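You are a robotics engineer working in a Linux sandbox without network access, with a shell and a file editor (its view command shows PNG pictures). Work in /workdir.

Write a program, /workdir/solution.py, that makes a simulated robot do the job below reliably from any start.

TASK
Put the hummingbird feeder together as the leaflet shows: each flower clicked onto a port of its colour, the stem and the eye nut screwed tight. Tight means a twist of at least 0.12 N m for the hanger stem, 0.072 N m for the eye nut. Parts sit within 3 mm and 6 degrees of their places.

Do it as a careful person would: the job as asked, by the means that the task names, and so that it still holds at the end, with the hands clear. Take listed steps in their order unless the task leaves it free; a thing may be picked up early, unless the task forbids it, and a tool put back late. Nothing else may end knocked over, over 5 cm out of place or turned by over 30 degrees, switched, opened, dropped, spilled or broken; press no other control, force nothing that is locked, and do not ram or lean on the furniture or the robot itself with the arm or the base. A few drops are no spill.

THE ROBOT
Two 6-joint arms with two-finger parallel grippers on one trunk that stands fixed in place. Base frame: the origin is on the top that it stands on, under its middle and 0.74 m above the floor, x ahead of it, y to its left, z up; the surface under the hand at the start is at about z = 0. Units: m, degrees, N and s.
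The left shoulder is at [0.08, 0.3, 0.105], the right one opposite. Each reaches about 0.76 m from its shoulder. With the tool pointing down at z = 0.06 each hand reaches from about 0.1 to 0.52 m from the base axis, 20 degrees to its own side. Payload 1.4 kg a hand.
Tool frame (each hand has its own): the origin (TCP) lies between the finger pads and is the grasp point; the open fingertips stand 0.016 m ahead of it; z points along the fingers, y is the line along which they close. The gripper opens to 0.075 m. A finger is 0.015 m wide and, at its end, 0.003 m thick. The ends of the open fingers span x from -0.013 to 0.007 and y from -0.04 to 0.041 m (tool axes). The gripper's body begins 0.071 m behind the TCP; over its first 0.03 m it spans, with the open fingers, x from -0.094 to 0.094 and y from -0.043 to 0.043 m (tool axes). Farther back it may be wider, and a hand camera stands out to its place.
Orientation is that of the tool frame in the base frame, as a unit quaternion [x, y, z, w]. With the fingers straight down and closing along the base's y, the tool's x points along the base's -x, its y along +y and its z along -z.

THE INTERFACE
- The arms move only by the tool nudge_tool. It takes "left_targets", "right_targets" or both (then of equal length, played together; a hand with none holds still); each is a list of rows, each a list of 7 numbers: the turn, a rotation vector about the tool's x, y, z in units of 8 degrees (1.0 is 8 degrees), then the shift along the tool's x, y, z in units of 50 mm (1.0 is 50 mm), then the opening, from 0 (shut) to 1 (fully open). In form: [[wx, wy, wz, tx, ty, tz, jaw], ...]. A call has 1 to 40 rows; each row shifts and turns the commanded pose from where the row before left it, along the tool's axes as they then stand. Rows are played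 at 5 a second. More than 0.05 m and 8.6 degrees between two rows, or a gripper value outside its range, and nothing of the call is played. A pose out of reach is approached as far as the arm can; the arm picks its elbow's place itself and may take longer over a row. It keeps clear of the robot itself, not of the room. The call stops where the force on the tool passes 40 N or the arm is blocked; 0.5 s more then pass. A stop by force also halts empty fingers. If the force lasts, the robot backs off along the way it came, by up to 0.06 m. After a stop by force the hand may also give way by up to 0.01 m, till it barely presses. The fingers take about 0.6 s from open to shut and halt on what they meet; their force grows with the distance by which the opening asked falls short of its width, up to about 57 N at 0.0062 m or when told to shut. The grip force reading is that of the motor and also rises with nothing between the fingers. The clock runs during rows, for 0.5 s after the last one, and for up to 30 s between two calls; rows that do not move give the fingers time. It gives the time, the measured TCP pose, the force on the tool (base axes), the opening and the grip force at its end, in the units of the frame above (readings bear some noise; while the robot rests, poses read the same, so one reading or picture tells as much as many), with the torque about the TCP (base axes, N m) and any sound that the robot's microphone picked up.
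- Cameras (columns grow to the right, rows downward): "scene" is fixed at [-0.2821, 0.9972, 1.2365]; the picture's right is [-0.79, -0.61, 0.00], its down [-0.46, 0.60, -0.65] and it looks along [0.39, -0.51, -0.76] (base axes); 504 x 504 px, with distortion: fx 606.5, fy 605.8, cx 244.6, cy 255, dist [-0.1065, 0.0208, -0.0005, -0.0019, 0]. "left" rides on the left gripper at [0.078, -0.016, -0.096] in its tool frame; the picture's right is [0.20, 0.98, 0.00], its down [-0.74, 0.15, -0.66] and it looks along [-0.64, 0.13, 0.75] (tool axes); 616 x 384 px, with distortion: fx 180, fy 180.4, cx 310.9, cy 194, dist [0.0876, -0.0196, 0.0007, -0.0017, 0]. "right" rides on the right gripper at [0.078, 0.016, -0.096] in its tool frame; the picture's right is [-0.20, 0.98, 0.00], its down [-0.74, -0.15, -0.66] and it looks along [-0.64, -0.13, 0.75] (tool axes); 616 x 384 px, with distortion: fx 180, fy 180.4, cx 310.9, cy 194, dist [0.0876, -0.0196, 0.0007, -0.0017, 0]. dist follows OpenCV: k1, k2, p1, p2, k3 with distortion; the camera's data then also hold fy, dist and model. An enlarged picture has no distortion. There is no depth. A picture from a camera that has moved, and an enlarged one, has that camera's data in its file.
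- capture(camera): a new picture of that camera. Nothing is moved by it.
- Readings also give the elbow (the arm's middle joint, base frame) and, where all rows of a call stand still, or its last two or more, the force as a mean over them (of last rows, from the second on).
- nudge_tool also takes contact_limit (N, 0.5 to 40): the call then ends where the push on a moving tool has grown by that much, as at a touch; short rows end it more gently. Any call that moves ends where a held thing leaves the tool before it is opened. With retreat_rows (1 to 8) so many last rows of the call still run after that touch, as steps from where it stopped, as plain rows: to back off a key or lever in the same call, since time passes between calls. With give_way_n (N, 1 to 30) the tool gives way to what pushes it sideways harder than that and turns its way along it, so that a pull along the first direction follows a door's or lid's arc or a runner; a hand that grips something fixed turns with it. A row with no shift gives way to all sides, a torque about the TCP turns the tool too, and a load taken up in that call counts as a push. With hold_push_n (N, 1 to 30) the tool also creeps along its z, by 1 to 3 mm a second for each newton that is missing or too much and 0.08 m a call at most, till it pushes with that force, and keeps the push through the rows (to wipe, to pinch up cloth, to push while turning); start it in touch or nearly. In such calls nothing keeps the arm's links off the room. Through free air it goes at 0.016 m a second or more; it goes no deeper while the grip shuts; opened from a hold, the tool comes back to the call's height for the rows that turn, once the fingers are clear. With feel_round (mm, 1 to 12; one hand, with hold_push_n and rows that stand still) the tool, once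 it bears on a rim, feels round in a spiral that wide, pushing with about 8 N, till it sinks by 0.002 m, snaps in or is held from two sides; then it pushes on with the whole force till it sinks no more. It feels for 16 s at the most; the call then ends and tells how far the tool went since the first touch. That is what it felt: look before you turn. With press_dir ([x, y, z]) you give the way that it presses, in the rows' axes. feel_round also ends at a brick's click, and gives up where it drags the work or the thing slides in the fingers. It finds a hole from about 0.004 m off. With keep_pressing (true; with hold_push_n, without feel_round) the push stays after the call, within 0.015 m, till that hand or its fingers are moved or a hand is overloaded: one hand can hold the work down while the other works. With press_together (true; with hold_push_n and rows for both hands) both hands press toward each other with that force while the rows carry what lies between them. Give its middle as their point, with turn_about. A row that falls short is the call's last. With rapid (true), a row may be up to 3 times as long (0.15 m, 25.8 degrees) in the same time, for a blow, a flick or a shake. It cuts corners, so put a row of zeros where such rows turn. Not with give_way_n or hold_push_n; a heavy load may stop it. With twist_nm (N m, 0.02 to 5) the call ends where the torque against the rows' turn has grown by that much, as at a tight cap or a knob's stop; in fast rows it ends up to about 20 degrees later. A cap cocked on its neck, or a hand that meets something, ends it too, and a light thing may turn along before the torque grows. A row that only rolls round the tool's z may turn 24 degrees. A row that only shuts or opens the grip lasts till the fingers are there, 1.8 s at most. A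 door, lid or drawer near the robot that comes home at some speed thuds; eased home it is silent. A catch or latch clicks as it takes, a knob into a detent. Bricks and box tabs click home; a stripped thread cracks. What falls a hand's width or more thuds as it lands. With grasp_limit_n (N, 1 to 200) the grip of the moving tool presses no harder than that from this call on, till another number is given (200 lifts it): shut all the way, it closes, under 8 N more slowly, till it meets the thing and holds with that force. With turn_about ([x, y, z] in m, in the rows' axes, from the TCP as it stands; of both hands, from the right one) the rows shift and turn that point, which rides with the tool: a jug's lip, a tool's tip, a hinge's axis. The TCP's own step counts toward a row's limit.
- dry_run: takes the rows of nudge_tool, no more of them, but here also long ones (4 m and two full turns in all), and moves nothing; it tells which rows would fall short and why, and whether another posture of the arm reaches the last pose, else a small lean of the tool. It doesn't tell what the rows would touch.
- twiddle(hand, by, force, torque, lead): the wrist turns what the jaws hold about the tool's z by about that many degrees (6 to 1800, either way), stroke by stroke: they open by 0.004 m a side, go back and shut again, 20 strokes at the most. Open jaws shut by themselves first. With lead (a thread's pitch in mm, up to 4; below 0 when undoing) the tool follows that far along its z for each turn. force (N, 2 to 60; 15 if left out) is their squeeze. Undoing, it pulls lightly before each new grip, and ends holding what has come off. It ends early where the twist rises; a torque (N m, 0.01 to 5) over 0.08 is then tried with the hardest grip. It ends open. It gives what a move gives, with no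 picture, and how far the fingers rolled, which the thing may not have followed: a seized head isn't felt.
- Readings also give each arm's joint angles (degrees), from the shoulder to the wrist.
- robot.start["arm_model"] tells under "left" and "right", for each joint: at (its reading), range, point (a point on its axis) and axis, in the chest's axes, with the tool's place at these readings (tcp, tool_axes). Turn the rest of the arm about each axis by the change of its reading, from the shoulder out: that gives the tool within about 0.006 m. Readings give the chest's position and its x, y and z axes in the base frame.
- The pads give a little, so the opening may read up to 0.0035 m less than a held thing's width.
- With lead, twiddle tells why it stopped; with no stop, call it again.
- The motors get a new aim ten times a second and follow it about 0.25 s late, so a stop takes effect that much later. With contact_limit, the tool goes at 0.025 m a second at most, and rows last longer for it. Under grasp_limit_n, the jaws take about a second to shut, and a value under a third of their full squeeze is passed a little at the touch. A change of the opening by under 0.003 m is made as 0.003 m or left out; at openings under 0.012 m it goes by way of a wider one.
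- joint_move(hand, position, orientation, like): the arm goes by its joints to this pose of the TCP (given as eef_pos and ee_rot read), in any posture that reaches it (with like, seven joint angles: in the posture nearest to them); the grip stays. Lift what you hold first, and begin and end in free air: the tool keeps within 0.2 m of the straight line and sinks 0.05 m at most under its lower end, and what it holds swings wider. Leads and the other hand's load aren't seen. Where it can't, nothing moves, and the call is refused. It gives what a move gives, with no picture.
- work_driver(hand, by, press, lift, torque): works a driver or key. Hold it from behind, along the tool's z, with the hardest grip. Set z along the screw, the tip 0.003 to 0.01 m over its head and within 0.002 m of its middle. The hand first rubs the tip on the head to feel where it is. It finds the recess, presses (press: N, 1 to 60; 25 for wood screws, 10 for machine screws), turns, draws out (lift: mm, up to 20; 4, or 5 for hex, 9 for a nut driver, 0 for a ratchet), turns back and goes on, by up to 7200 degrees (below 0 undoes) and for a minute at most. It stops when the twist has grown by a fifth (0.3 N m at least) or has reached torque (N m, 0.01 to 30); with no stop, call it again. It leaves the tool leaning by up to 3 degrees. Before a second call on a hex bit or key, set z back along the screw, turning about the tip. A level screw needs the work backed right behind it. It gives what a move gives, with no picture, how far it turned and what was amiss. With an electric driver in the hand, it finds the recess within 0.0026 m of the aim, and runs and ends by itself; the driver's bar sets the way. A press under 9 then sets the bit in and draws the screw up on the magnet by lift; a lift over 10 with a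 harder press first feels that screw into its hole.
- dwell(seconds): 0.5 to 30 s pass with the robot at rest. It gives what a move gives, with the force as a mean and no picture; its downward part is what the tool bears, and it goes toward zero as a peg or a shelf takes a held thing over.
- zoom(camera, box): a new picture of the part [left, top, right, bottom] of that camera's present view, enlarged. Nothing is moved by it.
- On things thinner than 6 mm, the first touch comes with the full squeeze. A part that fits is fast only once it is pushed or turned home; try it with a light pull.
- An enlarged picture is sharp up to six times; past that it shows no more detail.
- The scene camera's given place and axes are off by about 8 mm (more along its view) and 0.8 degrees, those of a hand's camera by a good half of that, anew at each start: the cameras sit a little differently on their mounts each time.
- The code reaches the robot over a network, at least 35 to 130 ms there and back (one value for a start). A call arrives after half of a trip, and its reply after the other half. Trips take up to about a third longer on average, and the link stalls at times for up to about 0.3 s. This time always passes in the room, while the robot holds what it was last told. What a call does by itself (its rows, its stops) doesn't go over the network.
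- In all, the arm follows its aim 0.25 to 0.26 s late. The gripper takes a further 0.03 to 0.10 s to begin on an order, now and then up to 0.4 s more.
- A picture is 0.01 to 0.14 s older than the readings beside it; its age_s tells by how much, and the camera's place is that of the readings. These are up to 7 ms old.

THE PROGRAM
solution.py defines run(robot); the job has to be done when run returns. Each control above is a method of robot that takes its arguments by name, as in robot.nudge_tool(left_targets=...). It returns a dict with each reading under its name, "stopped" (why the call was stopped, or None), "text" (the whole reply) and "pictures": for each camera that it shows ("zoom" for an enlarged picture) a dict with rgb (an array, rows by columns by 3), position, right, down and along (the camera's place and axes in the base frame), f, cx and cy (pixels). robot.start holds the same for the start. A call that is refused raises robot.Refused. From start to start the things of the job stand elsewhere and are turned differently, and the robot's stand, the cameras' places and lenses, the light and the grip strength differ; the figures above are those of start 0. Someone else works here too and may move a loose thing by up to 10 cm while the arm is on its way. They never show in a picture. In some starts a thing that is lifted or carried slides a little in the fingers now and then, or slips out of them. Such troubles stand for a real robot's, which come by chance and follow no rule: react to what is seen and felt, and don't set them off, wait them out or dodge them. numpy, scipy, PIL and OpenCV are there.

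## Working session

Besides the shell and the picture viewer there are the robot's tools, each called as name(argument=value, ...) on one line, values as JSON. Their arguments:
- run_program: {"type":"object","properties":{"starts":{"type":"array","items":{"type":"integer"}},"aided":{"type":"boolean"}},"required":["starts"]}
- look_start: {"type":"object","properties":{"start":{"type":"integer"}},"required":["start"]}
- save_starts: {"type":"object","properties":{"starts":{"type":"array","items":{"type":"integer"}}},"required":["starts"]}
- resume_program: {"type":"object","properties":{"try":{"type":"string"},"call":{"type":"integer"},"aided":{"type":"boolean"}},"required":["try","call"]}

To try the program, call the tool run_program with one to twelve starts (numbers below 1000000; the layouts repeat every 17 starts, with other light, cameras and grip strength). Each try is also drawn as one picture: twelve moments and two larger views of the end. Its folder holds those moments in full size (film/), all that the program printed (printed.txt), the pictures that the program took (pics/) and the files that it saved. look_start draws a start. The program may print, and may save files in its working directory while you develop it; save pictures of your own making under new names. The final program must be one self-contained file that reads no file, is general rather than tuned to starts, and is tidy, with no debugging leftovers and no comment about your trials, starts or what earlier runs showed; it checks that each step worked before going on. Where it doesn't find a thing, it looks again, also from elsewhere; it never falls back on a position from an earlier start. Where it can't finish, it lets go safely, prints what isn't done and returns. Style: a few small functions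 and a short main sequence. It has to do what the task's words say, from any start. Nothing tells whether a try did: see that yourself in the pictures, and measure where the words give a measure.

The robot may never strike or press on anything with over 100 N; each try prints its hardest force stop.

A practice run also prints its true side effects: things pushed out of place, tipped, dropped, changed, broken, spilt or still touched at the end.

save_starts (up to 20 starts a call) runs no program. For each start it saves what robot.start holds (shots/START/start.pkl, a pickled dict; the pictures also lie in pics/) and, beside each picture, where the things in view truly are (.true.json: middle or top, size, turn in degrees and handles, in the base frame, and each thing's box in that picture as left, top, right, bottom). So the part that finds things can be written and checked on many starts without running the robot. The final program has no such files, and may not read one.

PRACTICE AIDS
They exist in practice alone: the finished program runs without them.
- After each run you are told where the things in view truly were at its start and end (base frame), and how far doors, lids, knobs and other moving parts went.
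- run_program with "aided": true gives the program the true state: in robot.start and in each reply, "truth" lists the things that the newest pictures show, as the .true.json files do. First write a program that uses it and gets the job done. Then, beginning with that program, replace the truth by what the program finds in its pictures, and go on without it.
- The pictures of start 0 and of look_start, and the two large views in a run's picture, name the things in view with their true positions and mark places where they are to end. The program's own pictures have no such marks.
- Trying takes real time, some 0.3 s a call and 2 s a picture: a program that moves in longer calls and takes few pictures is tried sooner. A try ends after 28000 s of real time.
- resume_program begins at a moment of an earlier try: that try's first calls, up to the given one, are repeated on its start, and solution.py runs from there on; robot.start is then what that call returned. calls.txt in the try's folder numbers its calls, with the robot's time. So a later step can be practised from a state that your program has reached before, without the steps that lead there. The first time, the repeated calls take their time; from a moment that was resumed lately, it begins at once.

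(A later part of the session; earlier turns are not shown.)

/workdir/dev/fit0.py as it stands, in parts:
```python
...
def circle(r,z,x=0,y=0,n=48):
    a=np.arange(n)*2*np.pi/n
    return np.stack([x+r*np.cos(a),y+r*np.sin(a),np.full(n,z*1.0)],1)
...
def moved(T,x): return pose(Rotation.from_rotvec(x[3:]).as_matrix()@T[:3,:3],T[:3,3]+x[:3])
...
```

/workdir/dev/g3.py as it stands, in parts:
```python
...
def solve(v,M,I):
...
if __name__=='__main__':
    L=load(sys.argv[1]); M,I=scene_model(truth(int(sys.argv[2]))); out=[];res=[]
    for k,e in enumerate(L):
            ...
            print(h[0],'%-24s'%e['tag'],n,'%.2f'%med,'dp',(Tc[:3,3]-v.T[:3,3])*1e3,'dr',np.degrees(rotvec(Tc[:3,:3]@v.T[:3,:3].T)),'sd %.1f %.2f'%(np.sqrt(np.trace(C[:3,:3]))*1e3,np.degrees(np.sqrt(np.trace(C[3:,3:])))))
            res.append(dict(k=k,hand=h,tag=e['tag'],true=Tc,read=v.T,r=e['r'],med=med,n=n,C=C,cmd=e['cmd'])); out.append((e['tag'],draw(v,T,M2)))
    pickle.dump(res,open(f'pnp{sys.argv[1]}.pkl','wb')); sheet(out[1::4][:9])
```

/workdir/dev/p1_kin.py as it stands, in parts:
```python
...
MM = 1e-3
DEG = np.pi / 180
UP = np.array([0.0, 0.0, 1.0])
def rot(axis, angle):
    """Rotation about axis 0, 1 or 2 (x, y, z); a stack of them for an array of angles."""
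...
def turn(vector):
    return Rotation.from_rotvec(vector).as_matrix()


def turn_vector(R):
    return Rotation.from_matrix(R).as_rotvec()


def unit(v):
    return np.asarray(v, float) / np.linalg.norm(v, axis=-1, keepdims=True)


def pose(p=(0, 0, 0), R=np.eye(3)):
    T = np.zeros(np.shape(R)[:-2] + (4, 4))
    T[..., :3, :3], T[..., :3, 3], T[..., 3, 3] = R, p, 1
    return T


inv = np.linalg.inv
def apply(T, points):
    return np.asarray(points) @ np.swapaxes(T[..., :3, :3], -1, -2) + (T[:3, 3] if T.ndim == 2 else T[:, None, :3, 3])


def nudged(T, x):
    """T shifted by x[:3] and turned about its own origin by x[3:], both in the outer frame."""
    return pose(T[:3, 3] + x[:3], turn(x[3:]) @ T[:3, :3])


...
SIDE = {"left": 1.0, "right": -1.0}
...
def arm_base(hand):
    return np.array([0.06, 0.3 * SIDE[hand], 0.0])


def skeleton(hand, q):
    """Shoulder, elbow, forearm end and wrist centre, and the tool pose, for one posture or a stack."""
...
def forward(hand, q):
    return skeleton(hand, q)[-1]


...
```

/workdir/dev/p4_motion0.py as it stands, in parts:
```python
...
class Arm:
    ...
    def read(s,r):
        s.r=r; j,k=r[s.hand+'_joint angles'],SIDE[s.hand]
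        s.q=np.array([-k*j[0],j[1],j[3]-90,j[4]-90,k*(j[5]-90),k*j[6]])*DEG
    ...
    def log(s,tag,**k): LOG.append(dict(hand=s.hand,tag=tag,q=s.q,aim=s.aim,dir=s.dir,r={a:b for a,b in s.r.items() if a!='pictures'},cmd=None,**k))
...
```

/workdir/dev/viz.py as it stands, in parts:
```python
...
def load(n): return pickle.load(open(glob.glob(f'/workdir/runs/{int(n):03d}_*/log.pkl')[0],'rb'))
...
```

View /workdir/start0/pics/000_scene.png

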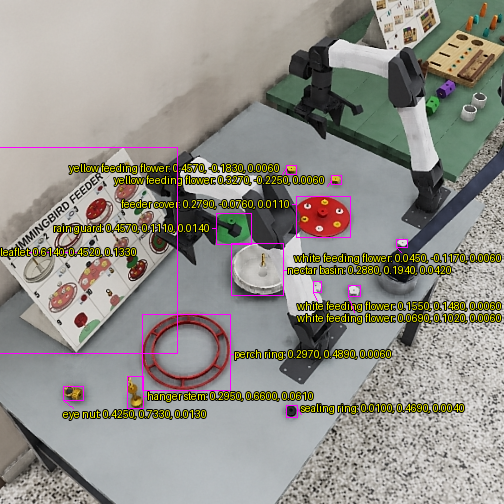

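```bash
cd /workdir/dev; cat > lay.py <<'E'
import json,numpy as np,cv2
def truth(s):
    allt=[]
    for c in ['scene','left','right']:
        for t in json.load(open(f'/workdir/shots/{s}/pics/000_{c}.true.json'))['things']:
            if not any(t['name']==u['name'] and t['centre']==u['centre'] for u in allt): allt.append(t)
    return allt
if __name__=='__main__':
    RAD={'nectar basin':.083,'perch ring':.104,'feeder cover':.079,'sealing ring':.012,'rain guard':.06,'ant moat':.028,'yellow feeding flower':.014,'white feeding flower':.014,'hanger stem':.013,'eye nut':.02}
    COL={'nectar basin':(255,255,255),'perch ring':(0,0,255),'feeder cover':(0,0,200),'sealing ring':(0,0,0),'rain guard':(0,160,0),'ant moat':(80,0,255),'yellow feeding flower':(0,255,255),'white feeding flower':(255,255,255),'hanger stem':(0,150,220),'eye nut':(255,100,0)}
    S=270; ims=[]
    for s in range(17):
        im=np.full((int(.9*S),int(1.75*S),3),130,np.uint8); u=lambda x,y:(int((.88-y)*S),int((.78-x)*S))
        for y in(.3,-.3): cv2.circle(im,u(.06,y),int(.045*S),(50,50,50),-1); cv2.circle(im,u(.06,y),int(.48*S),(100,100,100),1)
        cv2.circle(im,u(0,0),int(.05*S),(50,50,50),-1)
        T=truth(s)
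        for t in T:
            x,y,_=t['centre']
            if t['name'] in RAD: cv2.circle(im,u(x,y),int(RAD[t['name']]*S),COL[t['name']],2 if t['name']=='perch ring' else -1)
            elif t['name']=='leaflet':
                a=np.radians(t['yaw']); R=np.array([[np.cos(a),-np.sin(a)],[np.sin(a),np.cos(a)]]); P=np.array([[.21,.0965],[.21,-.0965],[-.21,-.0965],[-.21,.0965]])@R.T+[x,y]
                cv2.polylines(im,[np.array([u(*p) for p in P])],True,(255,200,200),1)
        cv2.putText(im,f'{s} n={len(T)}',(4,14),0,.5,(0,0,0),1); ims.append(cv2.copyMakeBorder(im,1,1,1,1,0))
    ims.append(ims[0]*0)
    cv2.imwrite('/tmp/a.png',np.vstack([np.hstack(ims[i:i+3]) for i in range(0,18,3)]))
E
python3 lay.py; cat /workdir/shots/0/pics/000_scene.true.json | head -c 1500; cat /workdir/runs/007_start5/printed.txt | tail -5; ls /workdir/runs/007_start5/ /workdir/runs/007_start5/pics | head -30
```

```text
{"time_s": 0.0, "things": [{"name": "nectar basin", "centre": [0.288, 0.194, 0.042], "size": [0.166, 0.166, 0.084], "yaw": -93.0, "tilt": 0, "foot_top_z": [0.0, 0.084], "box": [231, 243, 283, 295]}, {"name": "perch ring", "centre": [0.297, 0.489, 0.006], "size": [0.208, 0.208, 0.011], "yaw": -83.0, "tilt": 0, "foot_top_z": [0.0, 0.011], "box": [142, 314, 230, 390]}, {"name": "feeder cover", "centre": [0.279, -0.076, 0.011], "size": [0.158, 0.158, 0.022], "yaw": -96.0, "tilt": 0, "foot_top_z": [0.0, 0.022], "box": [296, 196, 350, 237]}, {"name": "sealing ring", "centre": [0.01, 0.469, 0.004], "size": [0.024, 0.023, 0.008], "yaw": -52.0, "tilt": 0, "foot_top_z": [0.0, 0.008], "box": [286, 405, 297, 417]}, {"name": "rain guard", "centre": [0.457, 0.111, 0.014], "size": [0.12, 0.12, 0.028], "yaw": -86.0, "tilt": 0, "foot_top_z": [0.0, 0.028], "box": [216, 213, 251, 244]}, {"name":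 "ant moat", "centre": [0.441, -0.027, 0.013], "size": [0.056, 0.056, 0.026], "yaw": -74.0, "tilt": 0, "foot_top_z": [0.0, 0.026]}, {"name": "yellow feeding flower", "centre": [0.575, -0.065, 0.006], "size": [0.028, 0.027, 0.011], "yaw": 72.0, "tilt": 0, "foot_top_z": [0.0, 0.011]}, {"name": "white feeding flower", "centre": [0.045, -0.117, 0.006], "size": [0.028, 0.027, 0.011], "yaw": -17.0, "tilt": 0, "foot_top_z": [0.0, 0.011], "box": [396, 239, 407, 247]}, {"name": "yellow feeding flower", "centre": [0.327, -0.225, 0.006], "size": [0.028, 0.027, 0.011], "yaw": -50.0, "tilt": 0, "foot_top_z": [0.0, 0.SHORT left [11.1 -0.1  1.1  3.  -0.1 -1.7] None ['left hand out of reach, approached as far as the arm can: row 7 (row 7: the arm would meet the other arm; short by 0.01 m and 2.0 degrees)', "left joints allow a turn about the tool's z of: [0.0, -120.0]", "right joints allow a turn about the tool's z of: [120.0, -120.0]"]
SHORT right [-10.6  -0.3   0.8   0.6  -2.2  -0.4] None ['left hand out of reach, approached as far as the arm can: row 7 (row 7: the arm would meet the other arm; short by 0.01 m and 2.0 degrees)', "left joints allow a turn about the tool's z of: [0.0, -120.0]", "right joints allow a turn about the tool's z of: [120.0, -120.0]"]
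SHORT left [-1.1  0.8  1.2 -5.2 -0.9  4.3] None ["left joints allow a turn about the tool's z of: [130.0, -120.0]", "right joints allow a turn about the tool's z of: [120.0, -120.0]"]
/workdir/runs/007_start5/:
calls.txt
film
film.png
log.pkl
pics
printed.txt
solution.py

/workdir/runs/007_start5/pics:
000_left.json
000_left.png
000_right.json
000_right.png
000_scene.json
000_scene.png
001_zoom.json
001_zoom.png
002_zoom.json
002_zoom.png
005_left.json
005_left.png
006_right.json
006_right.png
009_left.json
009_left.png
010_right.json
010_right.png
012_left.json
012_left.png
```

View /tmp/a.png

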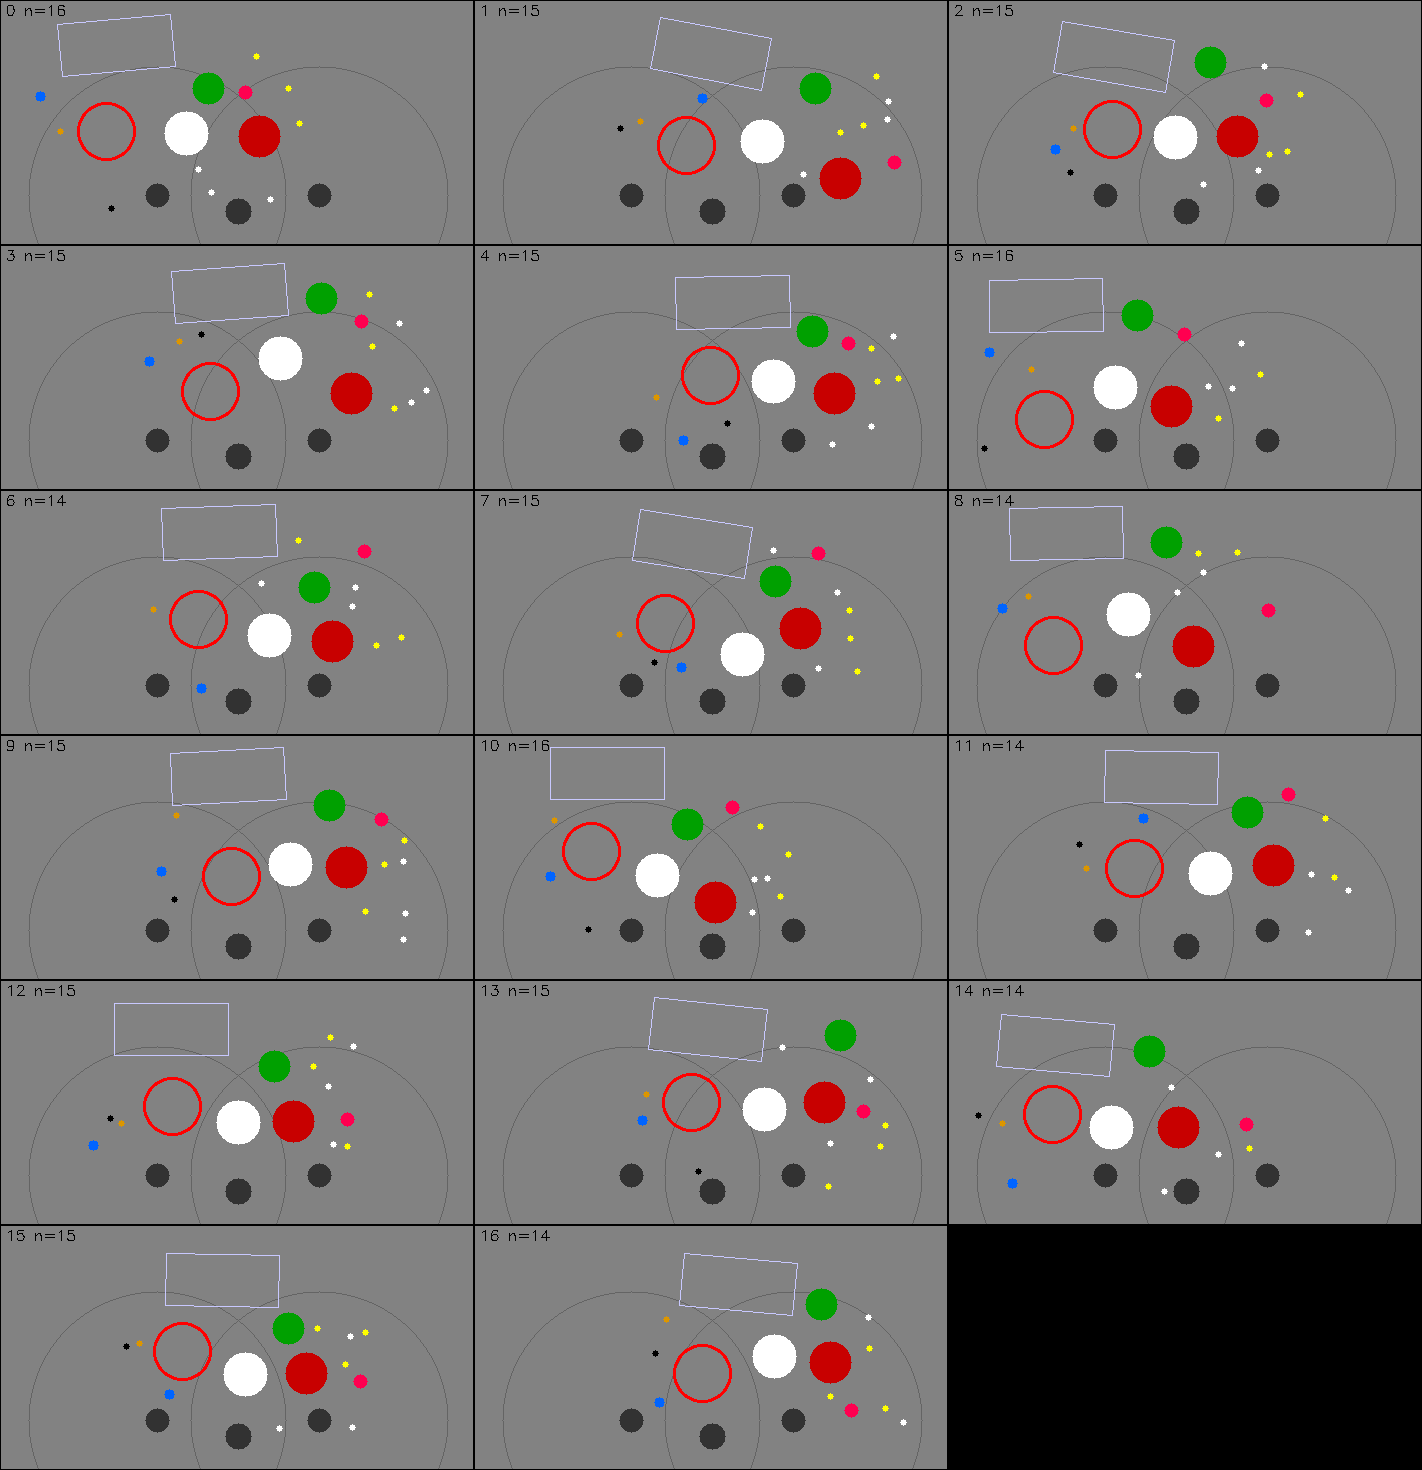

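```bash
cd /workdir/dev; cat > viz.py <<'E'
import pickle,sys,numpy as np,cv2,glob
def folder(n,s=None): return glob.glob(f'/workdir/runs/{int(n):03d}_start{"*" if s is None else s}')[0]
def load(n,s=None): return pickle.load(open(folder(n,s)+'/log.pkl','rb'))
def sheet(items,path='/tmp/a.png',cols=3,scale=1.0):
    ims=[]
    for tag,im in items:
        im=np.ascontiguousarray(im[...,::-1].copy())
        if scale!=1: im=cv2.resize(im,None,fx=scale,fy=scale,interpolation=cv2.INTER_AREA if scale<1 else cv2.INTER_CUBIC)
        cv2.putText(im,str(tag),(4,14),0,0.45,(255,0,255),1,cv2.LINE_AA); ims.append(im)
    h=max(i.shape[0] for i in ims);w=max(i.shape[1] for i in ims)
    rows=(len(ims)+cols-1)//cols
    W=np.zeros((h*rows,w*cols,3),np.uint8)
    for j,im in enumerate(ims): W[h*(j//cols):h*(j//cols)+im.shape[0],w*(j%cols):w*(j%cols)+im.shape[1]]=im
    cv2.imwrite(path,W)
E
python3 -c "
from viz import *
L=load(7,9)
it=[(e['hand'][0]+e['tag'],e['pic']['rgb']) for e in L if 'pic' in e]
sheet(it[:2]+it[4:10],cols=2)
"
for s in 5 9 2; do sed -e "s/L=load(sys.argv\[1\])/L=load(sys.argv[1],sys.argv[2])/; s/pnp{sys.argv\[1\]}/pnp{sys.argv[1]}_{sys.argv[2]}/; s/; sheet(out\[1::4\]\[:9\])//; s/cmd=e\['cmd'\]/cmd=e['cmd'],q=e.get('q'),aim=e.get('aim'),dir=e.get('dir')/" g3.py > g3b.py; done; time (python3 g3b.py 7 9 | cut -c1-130)
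```

```text
l survey                   259 0.21 dp [-12.24  -3.63   0.2 ] dr [-3.33 -0.51  2.38] sd 2.6 0.34
r survey                   150 0.13 dp [11.48  1.48  1.33] dr [-2.6   0.39  0.29] sd 4.1 0.65
l survey                   216 0.29 dp [-7.42 -4.79  4.27] dr [-2.58 -2.46  2.53] sd 2.6 0.28
r survey                   210 0.17 dp [3.32 1.13 0.17] dr [-1.59  0.59  0.31] sd 2.4 0.33
l survey                   23 0.14 dp [-237.39   46.36 -125.32] dr [ -6.64 -24.01   5.91] sd 730.0 78.48
r survey                   233 0.29 dp [ 3.26 -2.64  2.96] dr [0.71 1.35 0.73] sd 3.1 0.47
survey need at least one array to concatenate
r survey                   81 0.36 dp [ 3.33 -1.08  5.12] dr [2.27 1.12 0.4 ] sd 15.6 2.09
survey need at least one array to concatenate
survey need at least one array to concatenate
l rand                     101 0.17 dp [  2.71  14.32 -10.47] dr [-4.21 -3.66  0.66] sd 12.7 1.20
r rand                     148 0.19 dp [ 2.82  2.21 -1.8 ] dr [-0.64  0.81  0.02] sd 2.6 0.44
rand need at least one array to concatenate
r rand                     298 0.28 dp [ 6.49  2.01 -0.72] dr [1.36 0.5  0.57] sd 1.6 0.33
l rand                     218 0.25 dp [-8.03  7.35  5.27] dr [ 0.81 -2.04  3.  ] sd 2.5 0.30
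r rand                     408 0.23 dp [ 6.78 -3.12  2.87] dr [-0.09  1.17  0.35] sd 1.2 0.23
l rand                     382 0.28 dp [-6.9  -0.63  3.02] dr [-2.77 -2.16  2.53] sd 1.2 0.17
r rand                     504 0.23 dp [ 7.79  5.7  -1.95] dr [1.19 0.52 0.39] sd 0.9 0.18
l rand                     55 0.12 dp [625.25  61.83   4.58] dr [  -2.12   -3.   -109.15] sd 59.7 9.66
r rand                     115 0.23 dp [ 1.83  5.57 -3.11] dr [0.5  1.11 0.06] sd 3.7 0.61
l rand                     40 0.23 dp [  35.46 -158.17    8.1 ] dr [-1.92 -4.59 28.28] sd 122.5 20.27
r rand                     224 0.24 dp [ 4.15 -4.55  1.27] dr [0.27 1.29 0.73] sd 2.6 0.46
rand need at least one array to concatenate
r rand                     259 0.31 dp [6.37 0.56 0.33] dr [-1.87  0.45  0.02] sd 1.4 0.24
l rand                     218 0.33 dp [-8.21  2.86  3.84] dr [-0.45 -2.17  3.32] sd 2.5 0.34
r rand                     517 0.28 dp [ 6.89  2.97 -0.87] dr [0.4  0.76 0.53] sd 0.8 0.15
rand need at least one array to concatenate
r rand                     221 0.36 dp [6.77 0.97 1.35] dr [-0.5   1.18  0.16] sd 2.2 0.38
l rand                     80 0.17 dp [  0.66 -57.03   2.45] dr [ 1.68 -3.29 16.31] sd 33.8 7.75
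r rand                     24 0.17 dp [ 18.94   7.86 -38.91] dr [-11.21   3.95  -9.58] sd 338.1 102.52
rand need at least one array to concatenate
r rand                     121 0.26 dp [-0.32 -4.01  1.42] dr [1.03 1.52 0.25] sd 3.3 0.72
l rand                     36 0.31 dp [ 412.27 -249.43   44.61] dr [-5.84 -0.27 84.19] sd 142.4 22.36
r rand                     245 0.23 dp [4.31 2.6  0.81] dr [-0.15  0.83  0.08] sd 1.1 0.21
l rand                     0 nan dp [-0.39  2.24  2.35] dr [-1.08 -2.51  1.  ] sd 1732050.8 99239.20
r rand                     304 0.24 dp [ 7.38  2.7  -0.29] dr [1.57 0.52 0.56] sd 1.6 0.34
l rand                     95 0.37 dp [-18.69   2.49   5.6 ] dr [ 0.71 -4.16  3.74] sd 9.1 1.03
r rand                     117 0.29 dp [2.35 5.72 0.1 ] dr [-0.13  1.1  -0.17] sd 4.4 0.71
l rand                     104 0.19 dp [ -5.42   7.69 -18.79] dr [-3.28 -4.73  2.18] sd 10.6 0.97
r rand                     204 0.21 dp [ 2.74 -5.78  0.39] dr [-0.05  1.51  0.82] sd 1.9 0.31
rand need at least one array to concatenate
r rand                     313 0.25 dp [5.64 1.63 0.48] dr [-0.11  1.05  0.22] sd 1.1 0.23
numpy/_core/fromnumeric.py:3860: RuntimeWarning: Mean of empty slice.
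  return _methods._mean(a, axis=axis, dtype=dtype,
numpy/_core/_methods.py:144: RuntimeWarning: invalid value encountered in scalar divide
  ret = ret.dtype.type(ret / rcount)

real	0m18.084s
user	0m18.104s
sys	0m0.140s
```

View /tmp/a.png

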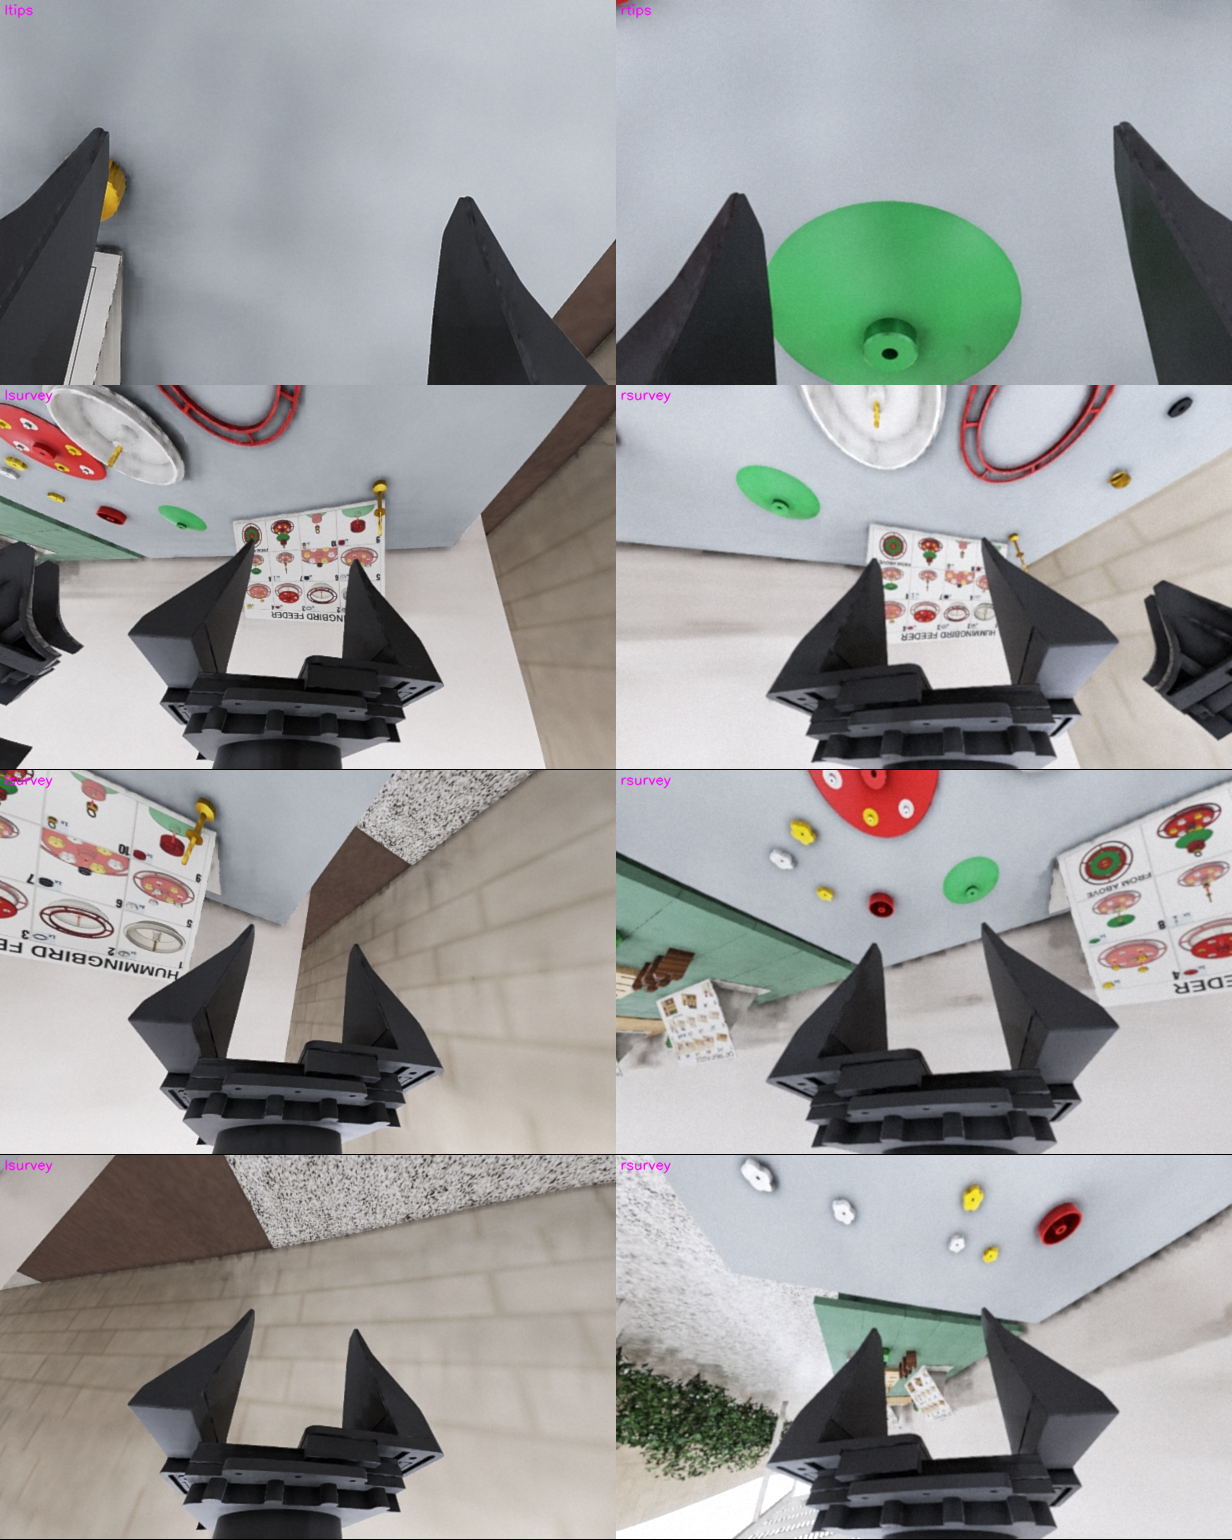

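```bash
cd /workdir/dev; (python3 g3b.py 7 5 >/dev/null 2>&1 &) ; python3 g3b.py 7 2 >/dev/null 2>&1; sleep 3; cat > kfit.py <<'E'
import pickle,sys
exec(open('p1_kin.py').read())
from scipy.optimize import least_squares
np.set_printoptions(precision=2,suppress=True,linewidth=200)
def camnom(hand):
    s=SIDE[hand]; r=unit([.2025*s,.9793,0]); a=unit([-.6423,.1324*s,.755]); r=unit(r-a*(r@a))
    return pose([.078,-.0162*s,-.0965],np.array([r,np.cross(a,r),a]).T)
def getq(e):
    j,k=e['r'][e['hand']+'_joint angles'],SIDE[e['hand']]
    return np.array([-k*j[0],j[1],j[3]-90,j[4]-90,k*(j[5]-90),k*j[6]])*DEG
def grav(hand,q):
    sh,el,kn,wr,T=skeleton(hand,q); sw=rot(2,q[0]); out=sw[:,0]; lat=sw[:,1]
    com=apply(T,[-.03,0,-.1]); ms=[((sh+el)/2,1.2),((el+kn)/2,1.0),(kn,.45),(wr,.4),(com,.75)]
    def tq(p,ax,k): return sum(m*9.81*np.cross(c-p,-UP)@ax for c,m in ms[k:])
    ha=sw@rot(1,q[1]+q[2]+q[3])
    return np.array([0,tq(sh,lat,0),tq(el,lat,1),tq(kn,lat,3),tq(wr,ha[:,0],4),tq(wr,-T[:3,2],4)])
groups=[]
for f in ['pnp7_9.pkl','pnp7_5.pkl','pnp7_2.pkl','pnp4.pkl']:
    D=pickle.load(open(f,'rb'))
    for h in ('left','right'):
        G=[e for e in D if e['hand']==h and e['n']>90 and e['med']<.4 and np.sqrt(np.trace(e['C'][:3,:3]))<.006]
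        groups.append((f,h,G))
def resid(h,G,fn):
    R=[]
    for e in G:
        T=fn(e); d=inv(T)@e['true']   # = moved(x) in cam frame
        x=np.r_[d[:3,3],turn_vector(d[:3,:3])]
        C=e['C']*.5**2+np.diag([.0003**2]*3+[.001**2]*3)
        R.append(np.linalg.solve(np.linalg.cholesky(C),x))
    return np.array(R)
def ptres(h,G,fn):
    # error of a table point ~ 0.15 m ahead of camera
    return np.array([apply(fn(e),[0,-.05,.15])-apply(e['true'],[0,-.05,.15]) for e in G])*1e3
def model(h,x,use):
    def fn(e):
        q=getq(e); q2=q+x[:6]*DEG
        if 'sag' in use: q2=q2+x[12:18]*DEG*grav(h,q)
        if 'gain' in use: q2=q2+x[18:24]*q*.01
        if 'back' in use and e.get('dir') is not None: q2=q2+x[24:30]*DEG*e['dir']
        T=forward(h,q2)@nudged(camnom(h),np.r_[x[6:9]*MM,x[9:12]*DEG])
        if 'base' in use: T=pose(arm_base(h)+x[30:33]*MM,turn(x[33:36]*DEG))@pose(-arm_base(h))@T
        return T
    return fn
if __name__=='__main__':
  for f,h,G in groups:
    if len(G)<7: continue
    print(f,h,len(G))
    for use in ([],['sag'],['sag','base'],['sag','gain'],['sag','back']):
        sg=np.r_[[2]*6,[3]*3,[.6]*3,[.5]*6,[1]*6,[.3]*6,[3]*3,[.5]*3]
        r=least_squares(lambda x:np.r_[resid(h,G,model(h,x,use)).ravel(),x/sg],np.zeros(36),loss='soft_l1')
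        x=r.x; print('  %-14s'%'+'.join(use),'chi %.2f'%np.sqrt((resid(h,G,model(h,x,use))**2).mean()),'pt',np.sqrt((ptres(h,G,model(h,x,use))**2).mean(0)),'off',x[:6],'cam',x[6:12],'sag' ,x[13:17], x[18:24] if 'gain' in use else x[24:30] if 'back' in use else x[30:] if 'base' in use else '')
E
python3 kfit.py
```

```text
Traceback (most recent call last):
  File "/workdir/dev/kfit.py", line 19, in <module>
    D=pickle.load(open(f,'rb'))
                  ~~~~^^^^^^^^
FileNotFoundError: [Errno 2] No such file or directory: 'pnp7_2.pkl'
```

```bash
cd /workdir/dev; python3 g3b.py 7 2 2>&1 | tail -5; ls *.pkl
```

```text
cv2.error: OpenCV(4.12.0) :-1: error: (-5:Bad argument) in function 'circle'
> Overload resolution failed:
>  - Can't parse 'center'. Sequence item with index 0 has a wrong type
>  - Can't parse 'center'. Sequence item with index 0 has a wrong type

pnp4.pkl
pnp7_5.pkl
pnp7_9.pkl
```

```bash
cd /workdir/dev; sed -i "s/; out.append((e\['tag'\],draw(v,T,M2)))//" g3b.py; python3 g3b.py 7 2 >/dev/null 2>&1; python3 kfit.py
```

```text
pnp7_9.pkl right 18
                 chi 5.71 pt [2.9  3.19 2.09] off [-0.11  0.59  1.37 -0.52  0.33  0.49] cam [-6.85 -1.31 -5.56  0.43 -0.06  0.03] sag [0. 0. 0. 0.] 
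  sag            chi 5.24 pt [2.78 2.93 1.96] off [-0.26  0.91  0.71  0.15  0.42  0.6 ] cam [-6.53 -0.84 -1.7   0.49 -0.17 -0.02] sag [-0.05 -0.05  0.92  2.34] 
  sag+base       chi 1.84 pt [0.97 0.87 1.28] off [-0.32 -0.15  0.64  1.16  0.42  0.7 ] cam [-5.6  -1.32  1.67  0.35 -0.25  0.01] sag [0.06 0.09 0.81 0.64] [10.74  0.5   0.33 -0.07 -0.99 -0.02]
  sag+gain       chi 4.41 pt [1.42 1.85 1.87] off [-0.17  1.04 -2.18  0.49  0.4   0.69] cam [-6.5  -1.16 -0.86  0.4  -0.2  -0.  ] sag [-0.08  0.48  0.93  0.74] [-1.78 -0.2  -0.45  1.41 -0.41 -0.1 ]
  sag+back       chi 4.62 pt [2.4  2.5  1.81] off [-0.16  0.79 -0.43  0.15  0.3   0.58] cam [-7.04 -1.44 -1.99  0.38 -0.37  0.03] sag [-0.04  0.2   0.96  1.14] [-0.29 -0.15 -0.03  0.04 -0.22  0.12]
pnp7_5.pkl left 15
                 chi 3.39 pt [1.19 2.03 1.18] off [-0.41  0.01  0.14  0.16  0.24 -0.87] cam [ 1.8  -5.36 -0.36 -0.27  0.42  0.31] sag [0. 0. 0. 0.] 
  sag            chi 3.35 pt [1.16 1.95 1.15] off [-0.46 -0.03  0.7   0.32  0.28 -0.84] cam [ 1.88 -5.19  0.32 -0.25  0.32  0.3 ] sag [ 0.02 -0.14  0.09  1.5 ] 
  sag+base       chi 1.97 pt [0.73 1.52 1.28] off [-0.19 -0.23  0.18  0.54  0.4  -1.14] cam [ 1.02 -5.16 -1.78 -0.06  0.22  0.34] sag [0.06 0.05 0.14 0.28] [ 4.51 -1.33 -2.36  0.12 -0.67 -0.01]
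  sag+gain       chi 3.19 pt [0.98 1.65 1.12] off [-0.53 -0.1  -0.54  0.41  0.29 -0.84] cam [ 1.09 -4.77  0.28 -0.18  0.22  0.31] sag [-0.02  0.15  0.08  0.12] [-0.62 -0.37 -0.59  0.63 -1.17  0.02]
  sag+back       chi 2.93 pt [1.02 1.49 1.13] off [-0.44 -0.26  0.24  0.68  0.28 -0.87] cam [ 1.64 -4.79  1.58 -0.13  0.51  0.3 ] sag [ 0.04 -0.1  -0.23  1.45] [-0.27 -0.07  0.05 -0.03  0.14 -0.02]
pnp7_5.pkl right 9
                 chi 2.74 pt [1.9  1.2  1.84] off [-1.29  0.23 -1.42  1.66  0.8  -2.52] cam [ 8.81  0.61 -1.43 -0.01  0.1   0.12] sag [0. 0. 0. 0.] 
  sag            chi 2.10 pt [1.45 1.14 1.6 ] off [-1.31  0.06  1.84  1.03  0.61 -2.55] cam [ 7.93  0.98 -2.79 -0.18 -0.06  0.09] sag [ 0.03 -0.52  1.1  -0.31] 
  sag+base       chi 1.64 pt [1.16 0.85 1.39] off [-0.85 -0.11  0.15  0.83  0.91 -3.01] cam [ 5.74  1.28 -4.93 -0.04  0.14  0.08] sag [ 0.06 -0.08  0.71 -0.13] [ 2.76 -3.24 -1.44 -0.06 -0.43 -0.05]
  sag+gain       chi 1.88 pt [1.27 1.04 1.38] off [-1.49  0.08  0.35  1.33  0.41 -2.49] cam [ 8.77  1.34 -2.38 -0.38  0.25  0.06] sag [ 0.08 -0.34  1.39 -0.13] [0.31 0.18 0.91 2.19 2.56 0.07]
  sag+back       chi 1.64 pt [1.42 0.86 1.38] off [-1.17 -0.27  0.35  0.9   0.68 -2.56] cam [ 7.4   0.79 -3.64 -0.12  0.05  0.11] sag [ 0.09 -0.18  1.02 -0.21] [-0.21 -0.02  0.02  0.17  0.07 -0.08]
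pnp7_2.pkl left 10
                 chi 7.33 pt [5.72 5.57 2.99] off [-0.59 -1.57  2.3  -4.31  0.91  0.75] cam [ -1.59   1.09 -10.06  -0.36   0.07  -0.14] sag [0. 0. 0. 0.] 
  sag            chi 6.10 pt [5.3  3.62 2.75] off [-0.44 -2.44 14.35 -8.93  0.67  0.8 ] cam [ -9.91  -0.39 -28.24  -0.53  -0.    -0.  ] sag [ 0.07 -1.25 -0.4   0.27] 
  sag+base       chi 2.06 pt [2.18 1.09 2.58] off [-0.21  0.44 -0.06 -3.53  0.84  0.47] cam [-5.9   0.88  0.79 -0.24  0.42 -0.08] sag [ 0.   -0.07  0.34  0.35] [-13.73  -1.42  -1.28   0.03  -0.77  -0.01]
  sag+gain       chi 5.46 pt [4.06 3.21 2.73] off [-0.64 -2.42 14.73 -7.52  0.87  0.85] cam [ -7.99   0.23 -21.03  -0.46  -0.1   -0.06] sag [ 0.06 -1.64 -0.6  -0.12] [ 1.54  0.71  0.71 -2.45  0.22  0.58]
  sag+back       chi 5.91 pt [5.78 2.95 2.76] off [-0.59 -2.11 14.46 -9.76  0.82  0.85] cam [-10.97   0.09 -31.73  -0.42  -0.03  -0.05] sag [-0.02 -1.11 -0.59  0.2 ] [ 0.03 -0.08 -0.26 -0.15 -0.01 -0.12]
pnp7_2.pkl right 16
                 chi 3.29 pt [1.36 0.87 0.75] off [ 0.09 -0.63  0.28 -0.12 -0.24  0.35] cam [ 9.24  1.02 -5.86  0.03 -0.24 -0.09] sag [0. 0. 0. 0.] 
  sag            chi 3.01 pt [0.92 0.85 0.72] off [ 0.08 -0.75  0.71 -0.6  -0.24  0.33] cam [ 8.76  0.93 -7.2   0.03 -0.28 -0.08] sag [ 0.02 -0.01  0.86 -0.26] 
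  sag+base       chi 2.02 pt [0.75 0.93 0.87] off [-0.21 -0.22 -0.34 -0.15 -0.01  0.61] cam [ 7.7   0.88 -8.51  0.   -0.05 -0.1 ] sag [0.05 0.14 0.39 0.32] [ 2.47  1.17 -3.68  0.13 -1.03 -0.01]
  sag+gain       chi 2.86 pt [0.9  0.84 0.79] off [ 0.09 -0.84  0.91 -0.53 -0.24  0.33] cam [ 8.61  0.91 -7.22 -0.02 -0.32 -0.08] sag [ 0.04 -0.05  0.88 -0.28] [-0.04 -0.02  0.27  0.34 -0.17  0.33]
  sag+back       chi 2.66 pt [0.92 0.51 0.78] off [ 0.12 -0.57  4.17 -0.64 -0.25  0.28] cam [ 8.64  1.2  -7.7  -0.02 -0.35 -0.09] sag [-0.03 -0.65  0.75 -0.03] [-0.16  0.08  0.15  0.   -0.1   0.13]
pnp4.pkl left 11
                 chi 4.47 pt [3.02 1.37 1.77] off [-0.67  0.72 -0.77 -0.19  1.03  0.36] cam [ 4.63  2.39 -2.47 -0.04  0.03 -0.24] sag [0. 0. 0. 0.] 
  sag            chi 4.19 pt [3.08 2.   1.62] off [-0.39  0.22 -1.43 -0.3   0.63  0.24] cam [ 5.7   0.67 -2.16 -0.26  0.22 -0.11] sag [0.1  0.05 0.71 2.47] 
  sag+base       chi 1.42 pt [1.84 0.56 0.95] off [-0.13  0.76 -0.16 -0.5   0.37  0.11] cam [ 0.25  2.5  -1.25 -0.3   0.55 -0.18] sag [ 0.03 -0.06  0.86  0.51] [-1.59 -0.14 -0.27 -0.15 -1.23 -0.01]
  sag+gain       chi 3.44 pt [2.04 1.76 1.99] off [ 0.18  0.14 -0.93 -0.18  0.31  0.1 ] cam [ 5.54  0.46 -0.57 -0.38  0.1  -0.08] sag [ 0.08 -0.06  0.36 -0.11] [ 1.28  0.29 -0.45 -1.7  -7.29 -0.3 ]
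  sag+back       chi 4.19 pt [3.08 2.   1.62] off [-0.39  0.22 -1.43 -0.3   0.63  0.24] cam [ 5.7   0.67 -2.16 -0.26  0.22 -0.11] sag [0.1  0.05 0.71 2.47] [0. 0. 0. 0. 0. 0.]
pnp4.pkl right 22
                 chi 7.49 pt [4.3  4.26 2.87] off [-1.44  0.77 -1.68  3.62  1.98  2.52] cam [-0.44  4.45  4.51 -0.25 -0.25 -0.45] sag [0. 0. 0. 0.] 
  sag            chi 6.12 pt [2.58 3.72 2.1 ] off [-1.83  0.76 -6.1   4.6   1.68  2.93] cam [-0.47  5.46  9.3  -0.53 -0.42 -0.49] sag [ 0.    0.63  0.79 -3.83] 
  sag+base       chi 2.50 pt [0.82 1.72 1.61] off [-0.75 -0.14  0.05  3.44  2.12  2.  ] cam [ 0.94  3.87 -5.45 -0.15 -0.38 -0.38] sag [ 0.01 -0.09  0.19 -0.05] [12.3   0.42 -7.27  0.03 -0.23 -0.04]
  sag+gain       chi 5.63 pt [2.72 3.17 1.94] off [-1.51  3.83 -7.6   4.39  1.54  2.74] cam [ 0.98  4.33  5.78 -0.61 -0.44 -0.42] sag [-0.49  0.94  0.85  0.34] [-0.6   6.09  0.41  1.58  3.25 -0.27]
  sag+back       chi 6.12 pt [2.58 3.72 2.1 ] off [-1.83  0.76 -6.1   4.6   1.68  2.93] cam [-0.47  5.46  9.3  -0.53 -0.42 -0.49] sag [ 0.    0.63  0.79 -3.83] [0. 0. 0. 0. 0. 0.]
```

```bash
cd /workdir/dev; cat > t1.py <<'E'
exec(open('kfit.py').read().split("if __name__")[0])
from viz import *
E=[]
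for s in (5,9,2):
    for e in load(7,s):
        if 'goal' in e and abs(e['q']-e['goal']).max()<3*DEG: E.append(np.r_[(e['q']-e['goal'])/DEG,e['dir'],(forward(e['hand'],e['q'])-forward(e['hand'],e['goal']))[:3,3]*1e3])
E=np.array(E); print(len(E),'mean',E[:,:6].mean(0),'sd',E[:,:6].std(0),'along dir',(E[:,:6]*E[:,6:12]).mean(0),'tcp',E[:,12:].std(0))
# shared sag/backlash, per-group offsets
GG=[g for g in groups if len(g[2])>=7 and g[0]!='pnp4.pkl']
def full(x,k):
    p=x[14+17*k:14+17*k+17]; y=np.zeros(36); y[:12]=p[:12]; y[30:35]=p[12:17]; y[13:17]=x[:4]; y[24:30]=x[4:10]; y[34]+=x[10]; y[32]+=x[11]; y[30]+=x[12]; return y
sg=np.r_[[1]*4,[.3]*6,1,5,5,1,np.tile(np.r_[1,1,1,3,2,2,[5]*3,[.4]*3,10,4,4,.15,.25],len(GG))]
use=['sag','base','back']
r=least_squares(lambda x:np.concatenate([resid(h,G,model(h,full(x,k),use)).ravel() for k,(f,h,G) in enumerate(GG)]+[x/sg]),np.zeros(len(sg)),loss='soft_l1')
x=r.x; print('sag',x[:4],'back',x[4:10],'pitch,z,x',x[10:13])
for k,(f,h,G) in enumerate(GG):
    m=model(h,full(x,k),use); print(f,h,'chi %.2f'%np.sqrt((resid(h,G,m)**2).mean()),np.sqrt((ptres(h,G,m)**2).mean(0)),x[14+17*k:31+17*k])
    print('   rot res',np.sqrt((np.array([turn_vector(m(e)[:3,:3]@e['true'][:3,:3].T) for e in G])**2).mean(0))/DEG, 'grav',grav(h,getq(G[3])))
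E
time python3 t1.py
```

```text
123 mean [ 0.02 -0.04  0.17 -0.07  0.06  0.03] sd [0.63 0.61 0.49 0.54 0.64 0.56] along dir [-0.22  0.4   0.01  0.17 -0.09  0.02] tcp [2.52 3.08 2.74]
sag [0.05 0.07 0.48 0.6 ] back [-0.17 -0.03 -0.01 -0.01 -0.06  0.04] pitch,z,x [-0.88 -1.78  1.16]
pnp7_9.pkl right chi 1.48 [0.97 0.55 1.26] [-0.2   0.12  0.12  1.6   0.36  0.54 -6.03 -1.51  1.32  0.38 -0.25 -0.01  8.65  0.41 -0.35 -0.02 -0.15]
   rot res [0.24 0.21 0.12] grav [ 0.    2.14  5.33  0.31 -0.16 -0.  ]
pnp7_5.pkl left chi 1.66 [0.75 1.46 1.27] [-0.1  -0.11  0.05  0.46  0.39 -1.43  1.3  -5.53  0.12 -0.05  0.17  0.1   2.96 -1.57  1.39  0.13  0.18]
   rot res [0.18 0.25 0.26] grav [ 0.    4.51  5.15  0.24 -0.07  0.  ]
pnp7_5.pkl right chi 1.22 [1.3  0.7  1.37] [-0.54  0.21 -0.7   0.9   0.91 -3.26  5.57  0.97 -5.7   0.02  0.12  0.06  2.36 -3.55 -0.83  0.05  0.17]
   rot res [0.28 0.5  0.15] grav [ 0.    1.7   5.45  0.29 -0.09 -0.  ]
pnp7_2.pkl left chi 1.78 [2.12 1.18 2.66] [ -0.27   0.41  -1.02  -3.35   0.91   0.6   -6.69   0.97   1.54  -0.26   0.45  -0.03 -15.06  -1.1   -0.15   0.01  -0.07]
   rot res [0.32 0.39 0.3 ] grav [0.   3.01 5.62 0.47 0.14 0.  ]
pnp7_2.pkl right chi 1.60 [0.79 0.58 0.82] [-0.2  -0.14  0.18 -0.31 -0.    0.69  8.08  1.2  -8.51  0.02 -0.14 -0.03  1.19  1.19 -1.11  0.17 -0.15]
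   rot res [0.13 0.22 0.18] grav [0.   2.6  5.32 0.37 0.   0.  ]
real	1m40.144s
user	1m39.353s
sys	0m0.286s
```

```bash
cd /workdir/dev; python3 -c "
from viz import *
for n in (2,3,4,5,6):
    try: L=load(n)
    except Exception as e: print(n,e); continue
    print(n,[(k,e['tag']) for k,e in enumerate(L) if 'pic' in e and 'dist' not in e['pic']])
L=load(7,9); p=L[0]['pic']; print({k:v for k,v in p.items() if k!='rgb'}); print(open('/workdir/runs/007_start9/calls.txt').read()[:600])
"; cat g4.py | head -60
```

```text
2 [Errno 2] No such file or directory: '/workdir/runs/002_start0/log.pkl'
3 [Errno 2] No such file or directory: '/workdir/runs/003_start0/log.pkl'
4 [(5, 'feeder cover/0/zoom'), (8, 'feeder cover/1/zoom'), (11, 'feeder cover/2/zoom'), (14, 'feeder cover/3/zoom'), (17, 'feeder cover/4/zoom'), (20, 'feeder cover/5/zoom'), (23, 'feeder cover/6/zoom'), (26, 'feeder cover/7/zoom'), (31, 'ant moat/0/zoom'), (34, 'ant moat/1/zoom'), (37, 'ant moat/2/zoom'), (42, 'white feeding flower/0/zoom'), (45, 'white feeding flower/1/zoom'), (48, 'white feeding flower/2/zoom'), (53, 'rain guard/0/zoom'), (56, 'rain guard/1/zoom'), (59, 'rain guard/2/zoom'), (64, 'nectar basin/0/zoom'), (67, 'nectar basin/1/zoom'), (70, 'nectar basin/2/zoom'), (73, 'nectar basin/3/zoom'), (76, 'nectar basin/4/zoom'), (82, 'perch ring/0/zoom'), (85, 'perch ring/1/zoom'), (90, 'hanger stem/0/zoom'), (93, 'hanger stem/1/zoom'), (96, 'hanger stem/2/zoom'), (101, 'eye nut/0/zoom'), (104, 'eye nut/1/zoom'), (107, 'eye nut/2/zoom'), (110, 'eye nut/3/zoom'), (115, 'nectar basin/0/zoom'), (118, 'nectar basin/1/zoom'), (121, 'nectar basin/2/zoom'), (124, 'nectar basin/3/zoom'), (128, 'jaw/1/zoom'), (131, 'jaw/0.6/zoom'), (134, 'jaw/0.35/zoom'), (137, 'jaw/0/zoom')]
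5 []
6 [(15, 'grip/sidez'), (17, 'grip/sidez')]
{'position': array([0.3207, 0.2781, 0.2127]), 'right': array([-0.2065,  0.9784, -0.0091]), 'down': array([0.7452, 0.1633, 0.6465]), 'along': array([ 0.634 ,  0.1267, -0.7628]), 'f': 639.1, 'cx': 306.8, 'cy': 268.6, 'age_s': 0.081}
1 0.1 s zoom
2 0.2 s zoom
3 1.8 s nudge_tool
4 3.8 s nudge_tool
5 3.9 s capture
6 3.9 s capture
7 5.5 s nudge_tool
8 5.6 s capture
9 5.7 s capture
10 7.6 s nudge_tool
11 7.7 s capture
12 7.8 s capture
13 9.6 s nudge_tool
14 9.7 s capture
15 9.8 s capture
16 11.6 s nudge_tool
17 11.7 s capture
18 11.8 s capture
19 16.0 s nudge_tool
20 16.0 s capture
21 16.1 s capture
22 19.1 s nudge_tool
23 19.2 s capture
24 19.3 s capture
25 22.6 s nudge_tool
26 22.7 s capture
27 22.8 s capture
28 25.0 s nudge_tool
29 25.1 s capture
30 25.2 s capture
31 27.2 s nudge_tool
32 27.3 s capture
33 27.4 s capture
34 
from g3 import *
L=load(4); res=pickle.load(open('pnp4.pkl','rb')); tr=truth(12)
M0,_=scene_model([t for t in tr if t['name'] in('feeder cover','rain guard')])
def views(name):
    R=[r for r in res if r['tag'].startswith(name)]
    return [View(L[r['k']+1]['pic']) for r in R],[np.linalg.inv(r['true']) for r in R]
mm=lambda p:(lambda k:p[k]*1e-3)
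out=[]
def basin(p):
    m=mm(p); k=dict(x=.255+m('x'),y=-.001+m('y'))
    return [('light',[lathe((m('rl'),m('zl0')),(m('rl'),m('zl')),n=96,**k),lathe((m('ro'),m('zl')),(m('ro'),m('zr')),n=96,**k)]),('dark',[lathe((m('ri'),m('zr')),n=96,**k)]),('brass',[lathe((m('rs'),m('zs')),(m('rs'),m('zt')),**k)])]
V,Ts=views('nectar basin')
idx=[1,2,5,6,7,8]; V=[V[i] for i in idx];Ts=[Ts[i] for i in idx]
def vis(M,v,T): return M
p=dict(x=0,y=0,rl=83,zl0=25,zl=27,ro=75.5,ri=72,zr=40,rs=3,zs=42,zt=84)
p,Ts=bundle(V,Ts,lambda p:basin(p)+M0[-1:]+M0[:1],p,['x','y','zl0','zl','ro','ri','zr','zs','rs'],reaches=(6,6,6,5,4,3,3,2),rot_sigma=.003)
out+=[('basin',draw(v,T,basin(p))) for v,T in list(zip(V,Ts))[1:4]]
def ring(p):
    m=mm(p); a=np.arange(37)*np.pi/18; b=np.arange(12)*np.pi/6; o=np.array([.317,.245,0])
    tube=[o+np.stack([(m('R')+m('t')*np.cos(b))*np.cos(x),(m('R')+m('t')*np.cos(b))*np.sin(x),m('zc')+m('t')*np.sin(b)],1) for x in a]
    band=[o+np.array([[r*np.cos(x),r*np.sin(x),z] for r in(m('bi'),m('bo')) for z in(m('b0'),m('b1'))]) for x in a]
    return [('red',[np.vstack(s[i:i+2]) for s in(tube,band) for i in range(36)])]
V,Ts=views('perch ring'); V2,T2=views('nectar basin'); V+=[V2[7]]; Ts+=[T2[7]]
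p=dict(R=100.5,t=3.5,zc=3.5,bi=76.5,bo=81,b0=0,b1=11)
p,Ts=bundle(V,Ts,ring,p,['R','zc','bi','bo','b1'],reaches=(5,5,4,3,3,2),rot_sigma=.003)
out+=[('ring',draw(v,T,ring(p))) for v,T in zip(V,Ts)]
sheet(out)
```

```bash
cd /workdir/dev; python3 -c "
from viz import *
L=load(4); M=load(6)
sheet([(L[k]['tag'],L[k]['pic']['rgb']) for k in (42,45,48,101,104,107,134,137)]+[(M[k]['tag'],M[k]['pic']['rgb']) for k in (15,17)],cols=2,scale=1)
"
```

```text
(no output)
```

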